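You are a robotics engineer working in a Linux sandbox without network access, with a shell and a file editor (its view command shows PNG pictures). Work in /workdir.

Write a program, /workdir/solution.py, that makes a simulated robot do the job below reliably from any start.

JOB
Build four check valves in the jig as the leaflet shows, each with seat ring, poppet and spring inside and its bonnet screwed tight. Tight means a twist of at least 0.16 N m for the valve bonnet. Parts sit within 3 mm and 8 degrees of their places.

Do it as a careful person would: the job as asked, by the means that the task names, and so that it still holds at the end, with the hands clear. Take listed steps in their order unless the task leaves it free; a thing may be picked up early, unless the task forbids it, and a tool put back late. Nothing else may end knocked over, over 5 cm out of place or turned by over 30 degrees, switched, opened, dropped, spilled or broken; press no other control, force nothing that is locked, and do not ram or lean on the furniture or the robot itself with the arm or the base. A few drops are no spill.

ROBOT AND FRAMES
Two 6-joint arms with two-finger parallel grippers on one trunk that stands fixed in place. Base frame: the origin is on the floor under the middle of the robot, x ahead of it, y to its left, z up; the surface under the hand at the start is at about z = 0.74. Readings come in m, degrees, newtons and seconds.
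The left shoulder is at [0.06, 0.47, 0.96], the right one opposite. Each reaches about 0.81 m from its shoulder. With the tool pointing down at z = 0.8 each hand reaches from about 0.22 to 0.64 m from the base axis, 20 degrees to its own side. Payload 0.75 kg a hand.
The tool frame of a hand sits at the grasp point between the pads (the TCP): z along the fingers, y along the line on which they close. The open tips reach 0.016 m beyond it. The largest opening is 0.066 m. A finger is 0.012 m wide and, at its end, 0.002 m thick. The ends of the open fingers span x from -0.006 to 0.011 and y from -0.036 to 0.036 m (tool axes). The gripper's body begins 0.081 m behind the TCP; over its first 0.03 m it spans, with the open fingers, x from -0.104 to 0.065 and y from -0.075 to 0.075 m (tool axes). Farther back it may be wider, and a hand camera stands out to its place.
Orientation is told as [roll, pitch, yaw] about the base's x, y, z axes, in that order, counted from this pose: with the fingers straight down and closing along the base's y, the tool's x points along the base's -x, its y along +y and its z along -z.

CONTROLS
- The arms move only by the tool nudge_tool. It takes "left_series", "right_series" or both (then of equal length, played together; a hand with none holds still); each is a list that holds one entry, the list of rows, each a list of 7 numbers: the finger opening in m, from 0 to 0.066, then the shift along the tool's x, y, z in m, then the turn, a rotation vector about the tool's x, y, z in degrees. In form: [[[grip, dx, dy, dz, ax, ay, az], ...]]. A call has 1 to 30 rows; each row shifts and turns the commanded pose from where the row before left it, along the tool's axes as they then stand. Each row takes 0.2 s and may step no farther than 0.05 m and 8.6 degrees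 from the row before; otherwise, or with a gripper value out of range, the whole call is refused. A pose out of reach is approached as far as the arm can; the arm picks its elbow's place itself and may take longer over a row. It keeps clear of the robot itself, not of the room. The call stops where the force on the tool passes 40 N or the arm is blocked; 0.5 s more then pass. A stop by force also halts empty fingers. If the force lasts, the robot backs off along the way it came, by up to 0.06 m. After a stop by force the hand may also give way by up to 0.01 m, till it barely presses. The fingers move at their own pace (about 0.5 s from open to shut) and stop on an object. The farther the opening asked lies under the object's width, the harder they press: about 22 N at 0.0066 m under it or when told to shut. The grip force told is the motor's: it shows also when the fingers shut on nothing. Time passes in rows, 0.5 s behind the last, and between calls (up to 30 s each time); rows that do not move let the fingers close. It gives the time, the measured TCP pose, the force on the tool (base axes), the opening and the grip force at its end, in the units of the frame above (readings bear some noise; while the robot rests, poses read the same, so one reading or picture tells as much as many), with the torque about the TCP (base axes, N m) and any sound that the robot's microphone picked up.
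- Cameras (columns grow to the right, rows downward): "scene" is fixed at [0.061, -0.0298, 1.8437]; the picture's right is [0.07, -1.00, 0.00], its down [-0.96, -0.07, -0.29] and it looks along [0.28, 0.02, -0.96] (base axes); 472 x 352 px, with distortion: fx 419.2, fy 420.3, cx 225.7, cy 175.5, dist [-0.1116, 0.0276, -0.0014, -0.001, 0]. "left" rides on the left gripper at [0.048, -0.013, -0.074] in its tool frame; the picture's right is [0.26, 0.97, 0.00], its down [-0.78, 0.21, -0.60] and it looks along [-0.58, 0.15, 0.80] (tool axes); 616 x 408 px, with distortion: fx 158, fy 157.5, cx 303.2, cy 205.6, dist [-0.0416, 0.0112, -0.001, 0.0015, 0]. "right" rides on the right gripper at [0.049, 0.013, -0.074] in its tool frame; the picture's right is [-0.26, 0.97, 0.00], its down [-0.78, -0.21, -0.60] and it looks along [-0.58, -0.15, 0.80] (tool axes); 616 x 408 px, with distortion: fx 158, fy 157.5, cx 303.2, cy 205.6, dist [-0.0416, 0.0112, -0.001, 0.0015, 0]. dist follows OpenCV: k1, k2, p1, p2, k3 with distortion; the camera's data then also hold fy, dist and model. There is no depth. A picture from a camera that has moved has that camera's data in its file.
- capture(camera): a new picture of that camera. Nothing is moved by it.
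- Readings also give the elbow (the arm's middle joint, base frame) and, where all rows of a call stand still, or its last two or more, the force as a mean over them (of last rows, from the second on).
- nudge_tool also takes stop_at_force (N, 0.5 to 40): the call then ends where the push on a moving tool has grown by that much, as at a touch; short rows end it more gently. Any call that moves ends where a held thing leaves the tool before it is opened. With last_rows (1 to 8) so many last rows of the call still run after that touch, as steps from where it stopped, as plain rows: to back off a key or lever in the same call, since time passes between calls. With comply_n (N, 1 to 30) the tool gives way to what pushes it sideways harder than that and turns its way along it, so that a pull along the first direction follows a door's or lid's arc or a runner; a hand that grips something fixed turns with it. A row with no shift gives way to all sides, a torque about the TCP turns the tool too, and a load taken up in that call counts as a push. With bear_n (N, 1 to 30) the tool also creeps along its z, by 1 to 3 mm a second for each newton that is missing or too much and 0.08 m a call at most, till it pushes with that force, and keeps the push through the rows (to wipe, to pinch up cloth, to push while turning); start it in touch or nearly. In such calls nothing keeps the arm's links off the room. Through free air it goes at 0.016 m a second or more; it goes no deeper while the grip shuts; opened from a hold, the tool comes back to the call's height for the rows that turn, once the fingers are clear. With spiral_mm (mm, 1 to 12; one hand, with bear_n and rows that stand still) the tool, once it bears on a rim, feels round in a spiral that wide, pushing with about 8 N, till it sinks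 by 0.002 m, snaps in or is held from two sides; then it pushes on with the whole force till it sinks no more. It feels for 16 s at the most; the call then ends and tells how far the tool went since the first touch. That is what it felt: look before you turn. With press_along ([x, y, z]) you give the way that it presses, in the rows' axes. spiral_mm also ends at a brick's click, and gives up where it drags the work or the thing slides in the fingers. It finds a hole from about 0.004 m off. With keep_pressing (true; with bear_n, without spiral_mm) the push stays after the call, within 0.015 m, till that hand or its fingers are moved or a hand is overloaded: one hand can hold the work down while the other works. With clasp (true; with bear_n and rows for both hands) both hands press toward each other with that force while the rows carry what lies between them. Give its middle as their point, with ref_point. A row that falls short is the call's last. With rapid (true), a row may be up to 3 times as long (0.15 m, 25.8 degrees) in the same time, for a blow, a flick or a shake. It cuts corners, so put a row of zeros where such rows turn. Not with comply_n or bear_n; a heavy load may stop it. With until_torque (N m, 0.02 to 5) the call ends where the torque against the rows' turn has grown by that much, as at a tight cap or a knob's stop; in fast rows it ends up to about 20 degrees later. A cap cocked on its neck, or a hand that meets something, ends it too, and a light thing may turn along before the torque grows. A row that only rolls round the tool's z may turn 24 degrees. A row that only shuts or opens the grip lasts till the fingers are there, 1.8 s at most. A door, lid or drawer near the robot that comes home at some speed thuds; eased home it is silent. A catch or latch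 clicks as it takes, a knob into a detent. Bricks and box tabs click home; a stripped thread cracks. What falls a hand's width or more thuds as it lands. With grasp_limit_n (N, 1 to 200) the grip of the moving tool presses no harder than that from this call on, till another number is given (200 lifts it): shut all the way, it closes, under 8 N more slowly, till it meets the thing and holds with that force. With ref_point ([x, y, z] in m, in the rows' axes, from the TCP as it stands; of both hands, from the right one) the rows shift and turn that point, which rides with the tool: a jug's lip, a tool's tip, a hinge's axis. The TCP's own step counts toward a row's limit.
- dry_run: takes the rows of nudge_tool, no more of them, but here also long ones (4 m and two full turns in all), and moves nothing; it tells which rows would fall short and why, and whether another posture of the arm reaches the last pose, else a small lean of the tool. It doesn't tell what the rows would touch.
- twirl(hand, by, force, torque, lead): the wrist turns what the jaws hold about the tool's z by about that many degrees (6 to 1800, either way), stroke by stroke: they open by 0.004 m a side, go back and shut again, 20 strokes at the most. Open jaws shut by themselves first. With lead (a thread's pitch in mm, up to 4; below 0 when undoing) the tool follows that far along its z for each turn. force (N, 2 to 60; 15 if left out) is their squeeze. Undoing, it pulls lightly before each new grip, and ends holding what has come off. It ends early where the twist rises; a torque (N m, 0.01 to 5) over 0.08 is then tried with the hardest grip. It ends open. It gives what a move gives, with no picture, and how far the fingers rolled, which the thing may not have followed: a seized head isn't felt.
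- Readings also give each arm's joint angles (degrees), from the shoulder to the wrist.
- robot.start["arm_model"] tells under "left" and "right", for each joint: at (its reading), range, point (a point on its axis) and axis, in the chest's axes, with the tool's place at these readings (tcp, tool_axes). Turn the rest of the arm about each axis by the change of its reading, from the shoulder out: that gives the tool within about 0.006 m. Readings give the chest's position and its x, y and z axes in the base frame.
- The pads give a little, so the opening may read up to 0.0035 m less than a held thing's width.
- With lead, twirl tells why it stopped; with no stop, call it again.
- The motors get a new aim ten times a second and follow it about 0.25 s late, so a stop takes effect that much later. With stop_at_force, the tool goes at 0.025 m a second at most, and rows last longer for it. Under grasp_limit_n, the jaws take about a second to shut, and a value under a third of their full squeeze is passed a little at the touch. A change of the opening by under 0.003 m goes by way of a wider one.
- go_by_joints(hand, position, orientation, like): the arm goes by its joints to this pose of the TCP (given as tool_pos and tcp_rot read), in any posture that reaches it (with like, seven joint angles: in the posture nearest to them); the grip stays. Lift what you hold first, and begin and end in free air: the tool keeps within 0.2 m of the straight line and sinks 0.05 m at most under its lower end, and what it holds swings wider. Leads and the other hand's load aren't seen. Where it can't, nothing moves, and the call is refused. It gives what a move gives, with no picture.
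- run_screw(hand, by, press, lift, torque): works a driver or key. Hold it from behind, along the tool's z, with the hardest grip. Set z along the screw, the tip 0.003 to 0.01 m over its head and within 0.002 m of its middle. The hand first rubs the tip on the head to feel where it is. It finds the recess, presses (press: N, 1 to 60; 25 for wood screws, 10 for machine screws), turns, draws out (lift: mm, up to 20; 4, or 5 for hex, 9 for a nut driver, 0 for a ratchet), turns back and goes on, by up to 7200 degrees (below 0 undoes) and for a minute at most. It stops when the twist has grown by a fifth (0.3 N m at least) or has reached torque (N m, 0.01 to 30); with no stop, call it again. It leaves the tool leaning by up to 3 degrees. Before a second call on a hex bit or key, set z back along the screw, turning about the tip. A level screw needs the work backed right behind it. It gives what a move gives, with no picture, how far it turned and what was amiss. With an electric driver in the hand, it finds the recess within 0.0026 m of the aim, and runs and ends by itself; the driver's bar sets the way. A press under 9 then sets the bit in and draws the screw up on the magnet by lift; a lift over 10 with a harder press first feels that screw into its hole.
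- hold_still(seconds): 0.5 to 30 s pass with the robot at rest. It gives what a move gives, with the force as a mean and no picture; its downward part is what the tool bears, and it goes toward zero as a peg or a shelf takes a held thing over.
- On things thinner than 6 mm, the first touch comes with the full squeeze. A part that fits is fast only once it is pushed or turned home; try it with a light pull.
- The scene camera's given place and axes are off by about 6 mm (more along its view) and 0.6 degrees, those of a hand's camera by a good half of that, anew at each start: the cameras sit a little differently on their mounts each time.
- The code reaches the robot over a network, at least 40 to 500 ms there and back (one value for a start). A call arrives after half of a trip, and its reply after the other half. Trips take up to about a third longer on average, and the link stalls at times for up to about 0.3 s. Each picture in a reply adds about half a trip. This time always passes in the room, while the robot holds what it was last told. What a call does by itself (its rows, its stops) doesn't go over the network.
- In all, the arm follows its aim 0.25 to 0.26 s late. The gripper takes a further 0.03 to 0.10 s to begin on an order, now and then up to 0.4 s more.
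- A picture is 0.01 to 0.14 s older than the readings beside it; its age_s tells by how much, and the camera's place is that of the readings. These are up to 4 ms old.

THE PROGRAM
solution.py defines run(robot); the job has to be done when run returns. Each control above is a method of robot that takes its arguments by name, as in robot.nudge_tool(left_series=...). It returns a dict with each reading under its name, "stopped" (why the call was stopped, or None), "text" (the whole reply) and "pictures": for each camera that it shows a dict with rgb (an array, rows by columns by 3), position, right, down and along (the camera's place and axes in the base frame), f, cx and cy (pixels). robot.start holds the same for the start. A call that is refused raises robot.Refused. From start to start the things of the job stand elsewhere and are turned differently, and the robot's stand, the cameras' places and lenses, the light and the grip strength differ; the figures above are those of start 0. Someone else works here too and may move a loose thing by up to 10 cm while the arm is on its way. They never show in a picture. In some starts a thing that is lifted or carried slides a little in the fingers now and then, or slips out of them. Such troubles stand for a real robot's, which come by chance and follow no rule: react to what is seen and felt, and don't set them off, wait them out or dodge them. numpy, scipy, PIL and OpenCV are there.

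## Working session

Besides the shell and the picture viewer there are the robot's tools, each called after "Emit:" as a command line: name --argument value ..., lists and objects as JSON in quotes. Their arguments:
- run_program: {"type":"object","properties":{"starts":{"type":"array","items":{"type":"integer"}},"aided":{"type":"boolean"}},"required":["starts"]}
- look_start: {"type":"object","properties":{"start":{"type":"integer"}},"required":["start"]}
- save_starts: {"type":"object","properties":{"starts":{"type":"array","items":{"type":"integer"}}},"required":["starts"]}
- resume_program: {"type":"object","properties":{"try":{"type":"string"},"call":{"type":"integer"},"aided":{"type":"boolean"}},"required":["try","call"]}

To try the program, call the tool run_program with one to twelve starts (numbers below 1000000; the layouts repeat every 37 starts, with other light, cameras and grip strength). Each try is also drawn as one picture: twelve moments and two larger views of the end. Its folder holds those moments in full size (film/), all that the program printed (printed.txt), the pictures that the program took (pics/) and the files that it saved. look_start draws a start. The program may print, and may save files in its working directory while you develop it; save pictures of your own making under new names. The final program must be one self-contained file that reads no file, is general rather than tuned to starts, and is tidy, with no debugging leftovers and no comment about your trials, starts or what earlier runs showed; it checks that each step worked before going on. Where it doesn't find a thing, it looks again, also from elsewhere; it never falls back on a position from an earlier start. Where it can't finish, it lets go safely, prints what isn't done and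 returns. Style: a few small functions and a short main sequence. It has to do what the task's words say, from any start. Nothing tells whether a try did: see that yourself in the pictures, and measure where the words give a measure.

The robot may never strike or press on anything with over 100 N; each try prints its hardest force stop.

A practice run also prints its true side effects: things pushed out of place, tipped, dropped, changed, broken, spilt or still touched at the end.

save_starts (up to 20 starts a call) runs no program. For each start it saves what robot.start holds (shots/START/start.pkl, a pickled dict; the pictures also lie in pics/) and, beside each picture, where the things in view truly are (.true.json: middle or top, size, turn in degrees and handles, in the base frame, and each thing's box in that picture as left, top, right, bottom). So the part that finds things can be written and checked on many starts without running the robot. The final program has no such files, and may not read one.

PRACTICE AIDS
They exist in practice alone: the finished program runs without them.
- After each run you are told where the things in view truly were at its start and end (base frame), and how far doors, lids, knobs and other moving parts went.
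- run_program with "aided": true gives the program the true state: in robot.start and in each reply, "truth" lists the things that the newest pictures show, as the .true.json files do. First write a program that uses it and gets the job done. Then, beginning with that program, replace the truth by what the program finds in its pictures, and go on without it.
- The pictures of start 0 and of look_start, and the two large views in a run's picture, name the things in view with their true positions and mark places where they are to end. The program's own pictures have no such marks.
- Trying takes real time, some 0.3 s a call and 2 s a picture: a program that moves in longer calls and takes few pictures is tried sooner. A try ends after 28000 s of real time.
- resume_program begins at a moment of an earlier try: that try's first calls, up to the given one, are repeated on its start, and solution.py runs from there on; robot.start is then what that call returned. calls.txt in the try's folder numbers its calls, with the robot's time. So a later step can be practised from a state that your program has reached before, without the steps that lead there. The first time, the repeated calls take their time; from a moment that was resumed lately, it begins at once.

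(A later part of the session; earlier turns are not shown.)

```bash
cd /workdir && wc -l src/*.py && cat src/a_*.py src/b_*.py
```

```text
  120 src/a_geometry.py
  123 src/b_view.py
  230 src/c_hand.py
  140 src/d_calibrate.py
  229 src/e_parts.py
  182 src/f_bench.py
  656 src/g_steps.py
 1680 total
import itertools

import cv2
import numpy as np
from scipy.spatial.transform import Rotation

MM = 1e-3
UP = np.array([0.0, 0.0, 1.0])
TABLE = 0.74
SHOULDER = {"left": np.array([0.06, 0.47, 0.96]), "right": np.array([0.06, -0.47, 0.96])}
UPPER_ARM, ELBOW_BEND, FOREARM, WRIST = np.hypot(0.06, 0.3), np.arctan2(0.06, 0.3), 0.3, 0.1994
FINGERS_DOWN = np.diag([-1.0, 1.0, -1.0])


class Stuck(Exception):
    """A step that could not be done."""


class Mishap(Exception):
    """Something went otherwise than planned, so the step is begun again."""


class Stopped(Mishap):
    """The robot ended a move early."""


# ---------------------------------------------------------------- geometry

def frame(position=(0, 0, 0), turn=(0, 0, 0)):
    """A 4 x 4 pose from a position and a rotation vector."""
    pose = np.eye(4)
    pose[:3, :3], pose[:3, 3] = cv2.Rodrigues(np.array(turn, float))[0], position
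    return pose


def vector(pose):
    return np.r_[pose[:3, 3], Rotation.from_matrix(pose[:3, :3]).as_rotvec()]


def at(pose, points):
    return np.asarray(points) @ pose[:3, :3].T + pose[:3, 3]


inv = np.linalg.inv
norm = np.linalg.norm


def unit(v):
    return v / np.maximum(norm(v, axis=-1, keepdims=True), 1e-12)


def apart_by(a, b):
    """The level distance between two points."""
    return norm(a[:2] - b[:2])


def between(a, b, metres, degrees, least=1):
    """Poses from a (left out) to b in even steps no longer than given."""
    d = vector(inv(a) @ b)
    n = int(max(least, np.ceil(norm(d[:3]) / metres), np.ceil(np.degrees(norm(d[3:])) / degrees)))
    return [a @ frame(d[:3] * k / n, d[3:] * k / n) for k in range(1, n + 1)]


def box_points(x, y, z, step):
    """A grid of points in a box whose bounds are given in mm."""
    axes = [np.linspace(a, b, 1 + int(np.ceil(abs(b - a) / step))) for a, b in (x, y, z)]
    return np.stack(np.meshgrid(*axes), -1).reshape(-1, 3) * MM


def leaning(position, lean, heading):
    """A tool pose with level closing line whose fingers lean out towards heading (degrees)."""
    return frame(position, np.radians(heading) * UP) @ frame(turn=[0, np.radians(180 - lean), 0])


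def yaw_of(pose):
    return np.degrees(np.arctan2(pose[1, 0], pose[0, 0]))


def heading_of(tool):
    return np.degrees(np.arctan2(-tool[0, 1], tool[1, 1]))


def lean_of(tool):
    return np.degrees(np.arctan2(-tool[2, 0], -tool[2, 2]))


def sixth(degrees):
    """The least turn that a six-sided thing cannot tell from this one."""
    return (degrees + 30) % 60 - 30


def forward(side, joints):
    pose = frame(SHOULDER[side])
    for angle, axis, link in zip(joints, (2, 1, 1, 2, 1, 2), ([0, 0, 0], [0, 0, 0], [0.06, 0, 0.3],
                                                              [0, 0, FOREARM], [0, 0, 0], [0, 0, 0])):
        pose = pose @ frame(link, np.eye(3)[axis] * angle)
    return pose @ frame([0, 0, WRIST])


def inverse(side, pose):
    """The six joint angles, elbow up, that bring the tool to a pose."""
    wrist = pose[:3, 3] - WRIST * pose[:3, 2] - SHOULDER[side]
    out, span, waist = np.hypot(*wrist[:2]), norm(wrist), np.arctan2(wrist[1], wrist[0])
    upper = np.arctan2(out, wrist[2]) - np.arccos(
        np.clip((UPPER_ARM ** 2 + span ** 2 - FOREARM ** 2) / (2 * UPPER_ARM * span), -1, 1))
    fore = np.arctan2(out - UPPER_ARM * np.sin(upper), wrist[2] - UPPER_ARM * np.cos(upper))
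    rest = frame(turn=[0, -fore, 0]) @ frame(turn=-waist * UP) @ pose
    return np.array([waist, upper - ELBOW_BEND, fore - upper + ELBOW_BEND, np.arctan2(rest[1, 2], rest[0, 2]),
                     np.arccos(rest[2, 2]), np.arctan2(rest[2, 1], -rest[2, 0])])


def least_squares(errors, x, spread, prior=0, scale=None, rounds=3):
    """Gauss-Newton with a normal prior; errors beyond scale count less. Gives x and its information."""
    for _ in range(rounds):
        e = errors(x)
        slope = np.array([(errors(x + d) - e) / 1e-6 for d in np.eye(len(x)) * 1e-6])
        weighted = slope if scale is None else slope / (1 + (e / scale) ** 2)
        information = weighted @ slope.T + np.diag(np.power(spread, -2.0))
        x = x - np.linalg.solve(information, weighted @ e + (x - prior) / np.square(spread))
    return x, information


# ---------------------------------------------------------------- pictures and edge models

class View:
    """A hand camera's picture, the camera's pose, and the pixels that show nothing useful."""

    def __init__(self, picture, pose):
        self.rgb, self.pose = picture["rgb"].astype(np.float32), pose
        self.focal = np.array([picture["f"], picture["fy"]])
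        self.centre = np.array([picture["cx"], picture["cy"]])
        self.lens = np.array(picture["dist"], float)
        self.hidden = np.zeros(self.rgb.shape[:2], np.uint8)

    def pixel(self, points, pose=None):
        """Where points show that are given in the world, or in a frame with this pose in the camera's."""
        p = at(inv(self.pose) if pose is None else pose, points)
        x, y = np.moveaxis(np.clip(p[..., :2] / np.maximum(p[..., 2:], MM), -3, 3), -1, 0)
        (k1, k2, p1, p2), r = self.lens[:4], x * x + y * y
        bend = 1 + k1 * r + k2 * r * r
        return self.centre + self.focal * np.stack([x * bend + 2 * p1 * x * y + p2 * (r + 2 * x * x),
                                                    y * bend + 2 * p2 * x * y + p1 * (r + 2 * y * y)], -1)

    def shows(self, pixels):
        i = np.round(pixels).astype(int)
        inside = np.clip(i, 3, np.array(self.hidden.shape[::-1]) - 4)
        return (i == inside).all(-1) & (self.hidden[inside[..., 1], inside[..., 0]] == 0)

    def hide(self, points, pose=None, margin=2):
        hull = cv2.convexHull(np.round(self.pixel(points, pose)).astype(np.int32))
        cv2.fillConvexPoly(self.hidden, hull, 1)
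        cv2.polylines(self.hidden, [hull], True, 1, 2 * margin + 1)

    def normals(self, edges, pose):
        """The pixels of edge points and the outward direction across the edge at each."""
        pixels = self.pixel(edges[:, :3], pose)
        along = unit(self.pixel(edges[:, :3] + 1e-4 * edges[:, 3:6], pose) - pixels)
        outward = self.pixel(edges[:, :3] + 1e-4 * edges[:, 6:9], pose) - pixels
        across = np.c_[along[:, 1], -along[:, 0]]
        return pixels, across * np.where((outward * across).sum(1) < 0, -1, 1)[:, None]


def sample(image, pixels):
    pixels = pixels.astype(np.float32)
    return cv2.remap(image, pixels[..., 0], pixels[..., 1], cv2.INTER_CUBIC, borderMode=cv2.BORDER_REPLICATE)


def steps_across(image, pixels, across, reach):
    """Offsets up to reach pixels along each direction, and the image's rise (or change of colour) there.

    Steps are placed in linear light, where blur does not shift them, and sized in grey levels."""
    offsets = np.arange(-reach - 1, reach + 1.1, 0.5)
    light = sample(image ** 2.2, pixels[:, None] + across[:, None] * offsets[:, None])
    level = np.maximum(light.mean(1, keepdims=True), 20 ** 2.2)
    rise = (light[:, 2:] - light[:, :-2]) / (2.2 * level ** (1.2 / 2.2))
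    return offsets[1:-1], rise if image.ndim == 2 else norm(rise, axis=2)


def nearest_step(offsets, strength):
    """For each line the offset and strength of the strongest step, near ones preferred."""
    before, here, after = strength[:, :-2], strength[:, 1:-1], strength[:, 2:]
    peaks = here * (here >= before) * (here >= after)
    k = np.arange(len(here)), np.argmax(peaks * np.exp(-(offsets[1:-1] / offsets[-2]) ** 2), 1)
    fine = (before[k] - after[k]) / np.minimum(before[k] - 2 * here[k] + after[k], -1e-6)
    return offsets[1:-1][k[1]] + np.clip(fine / 4, -0.25, 0.25), peaks[k]


def line(a, b, outward, count):
    """Edge points (place, direction, outward side) on a straight edge given in mm."""
    a, b = np.array(a) * MM, np.array(b) * MM
    return np.c_[np.linspace(a, b, count), np.tile(np.r_[unit(b - a), outward], (count, 1))]


class Shape:
    """A solid of round (48-sided) and six-sided pieces; each is a loop of (radius, height) in mm."""

    def __init__(self, *pieces):
        self.edges = np.vstack([self.edges_of(sides, np.array(loop) * MM) for sides, loop in pieces])
        self.points = self.edges[:, :3]
        self.sections = []
        for sides, loop in pieces:
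            section = np.zeros((260, 160), np.uint8)
            cv2.fillPoly(section, [np.round(np.array(loop) * 64).astype(np.int32)], 1, shift=4)
            self.sections.append((sides, cv2.erode(section, np.ones((3, 3))) > 0))

    @staticmethod
    def edges_of(sides, loop):
        """Rows of place, direction, the two faces' normals and kind (0 smooth, 1 ridge, 2 groove)."""
        angle = np.arange(sides) * 2 * np.pi / sides
        out, round_ = np.c_[np.cos(angle), np.sin(angle), 0 * angle], np.c_[-np.sin(angle), np.cos(angle), 0 * angle]
        half, run = np.tan(np.pi / sides), np.roll(loop, -1, 0) - loop
        faces = [dz * out - dr * UP for dr, dz in unit(run)]
        rows = []
        for j, (r, z) in enumerate(loop):
            ridge = run[j - 1, 0] * run[j, 1] > run[j - 1, 1] * run[j, 0]
            for f in (np.linspace(-0.8, 0.8, 8) if sides == 6 else [0]) if r else []:
                rows.append(np.c_[r * (out + f * half * round_) + z * UP, round_, faces[j - 1], faces[j],
                                  np.full(sides, 1 if ridge else 2)])
            count = int(run[j, 1] / (1.3 * MM))
            for f in (np.arange(count) + 0.5) / max(count, 1):
                corner, (r1, z1) = out + half * round_, loop[j] + f * run[j]
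                rows.append(np.c_[r1 * corner + z1 * UP, unit(run[j, 0] * corner + run[j, 1] * UP), faces[j],
                                  np.roll(faces[j], -1, 0), np.full(sides, sides == 6)])
        return np.vstack(rows)

    def blocks(self, points, direction):
        """Which rays from these points along these directions run into the solid."""
        p = points[:, None] + unit(direction)[:, None] * (np.arange(1, 60, 1.3) * MM)[:, None]
        x, y, row = np.abs(p[..., 0]), np.abs(p[..., 1]), np.clip(p[..., 2] * 4000 + 0.5, -1, 259).astype(int)
        hit = np.zeros(len(points), bool)
        for sides, section in self.sections:
            radius = np.maximum(x, 0.5 * x + 0.866 * y) if sides == 6 else np.hypot(x, y)
            hit |= (section[row, np.minimum(radius * 4000 + 0.5, 159).astype(int)] & (p[..., 2] > 0)).any(1)
        return hit

    def seen_from(self, eye):
        """The edges in sight (place, direction, outward side), and which of them lie on the outline."""
        e = self.edges
        first, second = (((eye - e[:, :3]) * e[:, k:k + 3]).sum(1) > 0 for k in (6, 9))
        keep = np.where(first ^ second, e[:, 12] < 2, first & (e[:, 12] > 0))
        keep[keep] = ~self.blocks(e[keep, :3], eye - e[keep, :3])
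        e, rim = e[keep], (first ^ second)[keep]
        return np.c_[e[:, :6], e[:, 6:9] + e[:, 9:12]], rim & ~self.blocks(e[:, :3], e[:, :3] - eye)
```

```bash
cd /workdir && cat src/c_*.py src/d_*.py
```

```text
# ---------------------------------------------------------------- the arms

OPEN = 0.066
FINGER_EDGES = np.vstack([line((-2, 0.4, 13), (-23.4, 6.3, -46), (-1, 0, 0), 30),
                          line((0, 0.1, 16), (7, 0.1, 16), (0, 0, 1), 6),
                          line((9.2, 3.9, 13), (18, 22.2, -30), (1, 1, 0), 26),
                          line((8.6, 4.9, -32), (10.3, 5.8, -41), (-1, 0, 0), 5),
                          line((11, 7.2, -54.8), (17, 7.2, -54.8), (0, 0, 1), 6)])
FINGER_BLOCKS = np.array([[(-1, 0, 16), (8.5, 0, 16), (-1, 2.6, 16), (8.6, 2.6, 16),
                           (-25, 6.5, -50), (-25, 30, -50), (20, 6, -42), (20.5, 27.5, -42)],
                          [(20, 6, -41), (20, 31, -41), (28, 7, -48), (28, 34, -48),
                           (-26, 7, -53), (-20, 8, -80), (30, 7, -75), (30, 45, -75)]]) * MM
TIP = np.array([5.5, 0, 16]) * MM
HULL = np.array([(x, y * s, z) for s in (-1, 1)
                 for x, y, z in ((25, 75, -85), (-25, 75, -85), (60, 23, -90), (-108, 21, -90), (0, 0, -200))]) * MM
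JOINT_FRICTION = np.radians([0.16, 1.2, 0.33, 0.1, 0.11, 0.1])
JOINT_SAG = np.radians([0, -1.5, -0.4, 0, 0, 0])
JOINT_SLACK = np.radians([0.05, 0.1, 0.2, 0.25, 0.25, 0.3])


def both_fingers(points, opening):
    """Rows that start with a point on one finger, for both fingers at this opening."""
    moved = points + np.eye(points.shape[-1])[1] * opening / 2
    return np.concatenate([moved, moved * np.resize([1, -1, 1], points.shape[-1])])


class Hand:
    """One arm. Its poses are true ones: the readings corrected by what its camera has seen."""

    def __init__(self, robot, side):
        self.robot, self.side, self.sign = robot, side, 1 if side == "left" else -1
        self.reading, self.grip = robot.start, OPEN
        self.aim = self.read_pose()
        self.told_mount = inv(self.aim) @ self.camera_pose(robot.start["pictures"][side])
        self.mount = frame([0.049, -0.013 * self.sign, -0.074])
        self.mount[:3, :3] = self.told_mount[:3, :3]
        self.bend, self.offset = np.zeros(9), np.eye(4)
        self.load, self.origin, self.adrift, self.misjudged = None, None, False, []
        self.trim, self.posture = np.zeros(6), self.read("joint angles").tolist()

    @staticmethod
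    def camera_pose(picture):
        pose = frame(picture["position"])
        pose[:3, :3] = Rotation.from_matrix(np.c_[picture["right"], picture["down"], picture["along"]]).as_matrix()
        return pose

    def read(self, name):
        return np.array(self.reading[f"{self.side}_{name}"])

    def read_pose(self):
        pose = frame(self.read("tool_pos"))
        pose[:3, :3] = Rotation.from_euler("xyz", self.read("tcp_rot"), degrees=True).as_matrix() @ FINGERS_DOWN
        return pose

    def model(self, joints, bend):
        """The tool's pose at these joint readings, given the joints' offsets and the shoulder's."""
        return self.offset @ frame(bend[6:]) @ forward(self.side, joints + bend[:6])

    def joints_for(self, pose):
        return inverse(self.side, frame(-self.bend[6:]) @ inv(self.offset) @ pose) - self.bend[:6]

    def aim_for(self, joints, sliding=0):
        """The pose to command for these joint angles: it leads them by their sag and, as they slide, by their friction."""
        lead = JOINT_SAG + sliding * JOINT_FRICTION
        lead[1] *= norm((at(forward(self.side, joints), -0.1 * UP) - SHOULDER[self.side])[:2]) / 0.5
        return forward(self.side, joints + lead + self.trim)

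    def reaches(self, pose, spare=1.0):
        """Whether the arm gets there, well bent and clear of the trunk; plans keep some room to spare."""
        if norm(pose[:3, 3] - WRIST * pose[:3, 2] - SHOULDER[self.side] - self.bend[6:]) > 0.596 - 0.008 * spare:
            return False
        joints = self.joints_for(pose)
        if pose[0, 3] < 0.4:
            x, _, z = at(forward(self.side, joints), HULL).T
            if np.min(x + 0.3 * np.maximum(z - 0.85, 0)) < 0.165 + 0.012 * spare:
                return False
        joints = np.degrees(joints)
        return (joints[1] < 68.5 - 2 * spare and abs(joints[3]) < 120 - 25 * spare
                and 8 + 7 * spare < joints[4] < 112 - 12 * spare and abs(joints[5]) < 165 - 10 * spare)

    @property
    def joints(self):
        return inverse(self.side, self.read_pose())

    @property
    def pose(self):
        return self.model(self.joints, self.bend)

    @property
    def width(self):
        return float(self.read("gripper_width"))

    def look(self):
        picture = self.robot.capture(camera=self.side)["pictures"][self.side]
        joints = inverse(self.side, self.camera_pose(picture) @ inv(self.told_mount))
        view = View(picture, self.model(joints, self.bend) @ self.mount)
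        view.joints, view.opening = joints, self.width
        self.hide_fingers(view)
        return view

    def hide_fingers(self, view):
        view.hidden[:] = 0
        view.hidden[340:] = 1
        for block in both_fingers(FINGER_BLOCKS, view.opening):
            view.hide(block, inv(self.mount))

    def send(self, aims, rests=0, **options):
        """Step the commanded pose through these aims, then rest for some rows."""
        rows = []
        for aim in aims:
            for pose in between(self.aim, aim, 0.048, 8.4):
                step = vector(inv(self.aim) @ pose)
                shift, turn = step[:3].round(4), np.degrees(step[3:]).round(2)
                rows.append([self.grip, *shift.tolist(), *turn.tolist()])
                self.aim = self.aim @ frame(shift, np.radians(turn))
        rows += [[self.grip, 0, 0, 0, 0, 0, 0]] * rests
        for k in range(0, len(rows), 30):
            self.reading = self.robot.nudge_tool(**{f"{self.side}_series": [rows[k:k + 30]]}, **options)
            if self.reading["stopped"] or "out of reach" in self.reading["text"]:
                self.aim, self.adrift = self.read_pose(), True
                raise Stopped(self.reading["stopped"] or f"the {self.side} arm fell short")

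    def jump(self, pose):
        """Go by the joints through free air, which also tells the commanded pose exactly."""
        self.trim, self.adrift = np.zeros(6), False
        self.aim = self.aim_for(self.joints_for(pose))
        angles = Rotation.from_matrix(self.aim[:3, :3] @ FINGERS_DOWN).as_euler("xyz", degrees=True)
        try:
            self.reading = self.robot.go_by_joints(hand=self.side, position=self.aim[:3, 3].tolist(),
                                                   orientation=angles.tolist(), like=self.posture)
        except self.robot.Refused:
            self.aim = self.aim_for(self.joints)

    def rise(self, height):
        """Go straight up. After a stop only plain steps are safe, until a jump has told the commanded pose anew."""
        if self.adrift:
            off_trunk = 0 if self.reaches(frame(0.07 * UP) @ self.pose, 0.3) or self.aim[0, 3] > 0.4 else 0.02
            self.send(between(self.aim, frame([off_trunk, 0, max(height, 0.06)]) @ self.aim, 0.012, 6))
            self.jump(self.pose)
        else:
            self.steer([self.joints_for(pose) for pose in between(self.pose, frame(height * UP) @ self.pose, 0.008, 6)])

    def steer(self, way, learn=0.5, rests=0, boldness=1, sinking=False, **options):
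        """Go through these joint angles, and learn from what is missed at the end."""
        joints, sliding, aims = self.joints, 0, []
        for wanted in way:
            joints, sliding = wanted, np.clip(sliding + (wanted - joints) / JOINT_SLACK, -1, 1)
            sliding[1] = 1 if sinking else sliding[1]
            aims.append(self.aim_for(joints, boldness * sliding))
        self.send(between(self.aim, aims[0], 0.048, 8.4, 4) + aims[1:], rests, **options)
        if np.abs(joints - self.joints).max() > np.radians(12):
            self.aim, self.adrift = self.read_pose(), True
            raise Mishap(f"the {self.side} arm did not get where it was sent")
        self.trim = np.clip(self.trim + learn * np.clip(joints - self.joints, -0.02, 0.02), -0.03, 0.03)

    def move(self, *goals, pace=0.02, **options):
        """Go straight from goal to goal."""
        if not all(self.reaches(goal, -1) for goal in goals):
            raise Mishap(f"the way is out of the {self.side} arm's reach")
        poses = [pose for a, b in zip((self.pose, *goals), goals) for pose in between(a, b, pace, 6)]
        self.steer([self.joints_for(pose) for pose in poses], **options)
        if self.load and abs(self.width - self.load.width) > 2.5 * MM:
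            raise Mishap(f"the {self.load.kind.name} has slid in the fingers")

    def settle(self, goal, level=0.7 * MM, height=1.5 * MM, tries=8):
        """Move until the fingertips are that near to where the goal puts them."""
        for attempt in range(tries):
            self.move(goal, learn=0.3, boldness=1 - 0.03 * attempt)
            miss = at(self.pose, TIP) - at(goal, TIP)
            if norm(miss[:2]) < level and abs(miss[2]) < height:
                return True
        return False

    def step(self, drop, shift=None):
        """Go down by the shoulder, and shift the fingertips by the wrist; the stiff elbow and waist keep still.

        The wrist heeds a small turn only along with a larger one, so the tool then rolls to and fro."""
        wrist = at(self.aim, -WRIST * UP)
        arm = wrist - SHOULDER[self.side]
        aim = frame(drop * np.r_[arm[:2] * arm[2] / (arm[:2] @ arm[:2]), -1]) @ self.aim
        if shift is None:
            return self.send([aim])
        lever = at(self.aim, TIP) - wrist
        turn = np.cross(lever, np.r_[shift, -shift @ lever[:2] / lever[2]]) / (lever @ lever)
        aim = frame(wrist, turn) @ frame(-wrist) @ aim
        self.send([aim @ frame(turn=np.radians(3) * UP), aim])

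    def centre(self, point, target, within):
        """Come down until a point of the tool is as low as a target, and shift it until it is that near."""
        for _ in range(8):
            miss = target - at(self.pose, point)
            if norm(miss[:2]) < within and miss[2] > -MM:
                return
            self.step(np.clip(-miss[2], 0, 3 * MM), 0.8 * miss[:2])

    def sink(self, point, height):
        """Lower a point of the tool to a height, or until it rests on something."""
        owed, give = 0, 12 * MM * apart_by(at(self.pose, -WRIST * UP), SHOULDER[self.side])
        for _ in range(16):
            before = at(self.pose, point)[2]
            if before < height + 0.7 * MM or owed > give:
                return
            drop = np.clip(before - height - owed, MM, 0.7 * give)
            self.step(drop)
            owed = max(0, owed + drop - before + at(self.pose, point)[2])

    def lower(self, goal, wiggle=False):
        """Go down to a pose by small steps, or until the load rests on something that wiggling does not get it past."""
        def height():
            return at(self.pose, TIP)[2] - at(goal, TIP)[2]
        stalls = 0
        for _ in range(20):
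            before = height()
            if before < 0.7 * MM or stalls == 3:
                return
            self.move(frame(max(before - (3 + stalls) * MM, -MM) * UP) @ goal, learn=0, sinking=True)
            if wiggle and stalls and height() > max(before - 0.6 * MM, 2.5 * MM):
                self.wiggle((3 + stalls) * MM)
            stalls = stalls + 1 if height() > before - 0.6 * MM else 0

    def wiggle(self, radius):
        """Go once round a small level circle, keeping up the downward push."""
        angles = np.linspace(0, 2.5 * np.pi, 11)
        self.send([frame(radius * np.array([np.cos(a), np.sin(a), 0])) @ self.aim for a in angles] + [self.aim])

    def set_grip(self, opening, **options):
        self.grip = float(opening)
        self.send([], 3, **options)


# ---------------------------------------------------------------- the jig, and calibration by it

PLATE = TABLE + 12 * MM
NEST = Shape((6, [(25.05, 0), (25.05, 10.4), (16.55, 10.4), (16.55, 0)]))
NESTS = np.outer([-1.5, -0.5, 0.5, 1.5], [64 * MM, 0, 0])
PLATE_EDGES = np.vstack([line((-128, 49.1 * s, 0), (128, 49.1 * s, 0), (0, -s, 0), 45) for s in (-1, 1)]
                        + [line((133.8 * s, -45, 0), (133.8 * s, 45, 0), (-s, 0, 0), 16) for s in (-1, 1)])


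def follow(view, image, edges_at, pose_of, spread, reaches, least):
    """Fit x so that edges, placed in the camera's frame by pose_of(x), lie on rises of the image.

    Gives x, its information and the share of the edge points that found their rise."""
    x = np.zeros(len(spread))
    for reach in reaches:
        edges = edges_at(pose_of(x))
        if len(edges) < 20:
            return x, np.diag(np.power(spread, -2.0)), 0
        pixels, across = view.normals(edges, pose_of(x))
        offset, rise = nearest_step(*steps_across(image, pixels, across, reach))
        weight, found = np.clip(rise / least - 0.5, 0, 1) * 3 / reach, pixels + across * offset[:, None]

        def errors(y):
            return weight * ((view.pixel(edges[:, :3], pose_of(y)) - found) * across).sum(1)
        x, information = least_squares(errors, x, spread, scale=0.6)
    return x, information, np.mean((weight > 0) & (np.abs(errors(x)) < 0.6 * weight))


def calibrate_mount(hand, views):
    """Find where the camera sits on the gripper from the outline of the open, dark fingers."""
    edges, mount = both_fingers(FINGER_EDGES, views[0].opening), hand.mount
    brightest = np.max([view.rgb.max(2) for view in views], 0)
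    x, _, share = follow(views[0], np.sqrt(brightest), lambda pose: edges,
                         lambda x: inv(frame(x[:3]) @ mount @ frame(turn=x[3:])),
                         [4 * MM] * 3 + [0.006] * 3, (14, 10, 6, 4, 2, 2), 0.7)
    hand.mount = frame(x[:3]) @ mount @ frame(turn=x[3:])
    return share


def jig_edges(view, pose):
    """The edges between the dark nests, the bright plate and the table that this view shows."""
    eye, edges = inv(pose)[:3, 3], [PLATE_EDGES]
    for nest in NESTS:
        seen, outline = NEST.seen_from(eye - nest)
        edges.append(seen[outline] + np.r_[nest, np.zeros(6)])
    edges = np.vstack(edges)
    return edges[view.shows(view.pixel(edges[:, :3], pose)) & (at(pose, edges[:, :3])[:, 2] > 0.02)]


def track_jig(view, pose, reaches=(4, 2, 1.5), spread=(3 * MM, 0.01)):
    """The jig's pose in the camera's frame, refined from a guess, with information and share found."""
    x, information, share = follow(view, view.rgb[..., 0], lambda p: jig_edges(view, p),
                                   lambda x: frame(x[:3], x[3:]) @ pose, np.repeat(spread, 3), reaches, 12)
    return frame(x[:3], x[3:]) @ pose, information, share


def find_jig(view):
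    """Look for four dark rings in a row; give the jig's pose in the camera's frame, or None."""
    grid = np.stack(np.meshgrid(np.arange(0.33, 0.7, 2 * MM), np.arange(-0.36, 0.32, 2 * MM), PLATE + 5 * MM), -1)[:, :, 0]
    radius = np.hypot(*np.mgrid[-17:18, -17:18]) * 2
    likeness = cv2.matchTemplate(sample(view.rgb[..., 0], view.pixel(grid)),
                                 np.float32(np.abs(radius - 22) > 6.5), cv2.TM_CCOEFF_NORMED)
    peaks = (likeness == cv2.dilate(likeness, np.ones((15, 15)))) & (likeness > 0.3)
    rings, score, best = grid[17:-17, 17:-17][peaks], likeness[peaks], (0, None)
    for a in rings:
        for b in rings[(np.abs(rings - a - [0, 0.192, 0]) < 0.04).all(1)]:
            gaps = norm(np.linspace(a, b, 4)[:, None] - rings, axis=2)
            if gaps.min(1).max() < 7 * MM:
                best = max(best, (score[gaps.argmin(1)].sum(), rings[gaps.argmin(1)]), key=lambda c: c[0])
    if best[1] is None:
        return None
    guess = inv(view.pose) @ frame(np.r_[best[1].mean(0)[:2], PLATE], [0, 0, np.pi / 2])
    x, _ = least_squares(lambda x: (view.pixel(NESTS + 5 * MM * UP, frame(x[:3], x[3:]) @ guess)
                                    - view.pixel(best[1])).ravel(), np.zeros(6), [0.02] * 3 + [0.07] * 3)
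    pose, _, share = track_jig(view, frame(x[:3], x[3:]) @ guess, (8, 8, 5, 3, 2, 1.5), (0.02, 0.1))
    return pose if share > 0.6 else None


def bearing(hand, point):
    """The direction from a hand's shoulder to a point, in degrees."""
    dx, dy = (point - SHOULDER[hand.side])[:2]
    return np.degrees(np.arctan2(dy, dx))


def tips_at(point, lean, heading):
    return leaning(point, lean, heading) @ frame(-TIP)


def fit_arms(sightings, jig):
    """Fit each arm's bends, and the jig's place, to where the cameras saw the jig."""
    hands = list(dict.fromkeys(hand for hand, *_ in sightings))

    def jig_pose(x):
        return frame([x[0], x[1], PLATE], x[2] * UP)

    def errors(x):
        bends = dict(zip(hands, x[3:].reshape(-1, 9)))
        return np.concatenate([weight @ vector(inv(hand.model(joints, bends[hand]) @ hand.mount) @ jig_pose(x) @ inv(seen))
                               for hand, joints, seen, weight in sightings])
    x, _ = least_squares(errors, np.r_[jig[:2, 3], vector(jig)[5], np.concatenate([h.bend for h in hands])],
                         np.r_[1e3, 1e3, 1e3, np.tile([0.02, 0.02, 0.03, 0.05, 0.05, 0.05, 2 * MM, 2 * MM, 3 * MM], len(hands))],
                         scale=3)
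    for hand, bend in zip(hands, x[3:].reshape(-1, 9)):
        hand.bend = bend
    return jig_pose(x)


def sighting(hand, view, guess, reaches=(8, 5, 3, 2, 1.5)):
    seen, information, share = track_jig(view, guess, reaches, (8 * MM, 0.03))
    spread = inv(information) + np.diag(np.repeat([0.7 * MM, 0.004], 3)) ** 2
    return [(hand, view.joints, seen, np.linalg.cholesky(inv(spread)).T)] if share > 0.55 else []


def calibrate(hand, sightings):
    """Find the jig with this hand's camera and view it from several postures. Gives the jig's pose."""
    s, views = hand.sign, []
    for x, y, lean in ((0.42, 0.07, 35), (0.47, 0.12, 40), (0.38, 0.02, 30), (0.4, 0.16, 45)):
        hand.move(tips_at([x, y * s, 0.93], lean, -25 * s), rests=1)
        views.append(hand.look())
        seen = find_jig(views[-1])
        if seen is not None:
            break
    else:
        raise Mishap("the jig is not to be seen")
    sightings += sighting(hand, views[-1], seen)
    jig = fit_arms(sightings, views[-1].pose @ seen)
    for back, side, height, lean, heading in ((0.05, 0.06, 0.15, 30, -45), (0.02, 0.1, 0.14, 32, -75), (0.04, 0.05, 0.12, 35, -15),
                                              (0.15, 0.2, 0.15, 45, -25), (0.06, 0.16, 0.13, 25, -40), (0.03, 0.07, 0.11, 30, -45)):
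        pose = tips_at(jig[:3, 3] + [-back, side * s, height], lean, heading * s)
        while not hand.reaches(pose, 0.3):
            pose = frame([-0.01, 0.01 * s, 0]) @ pose
        hand.move(pose, rests=1)
        views.append(hand.look())
        sightings += sighting(hand, views[-1], inv(views[-1].pose) @ jig)
        jig = fit_arms(sightings, jig)
    if calibrate_mount(hand, views) < 0.5 or sum(h is hand for h, *_ in sightings) < 4:
        raise Mishap(f"the {hand.side} camera could not be calibrated")
    return fit_arms(sightings, jig)
```

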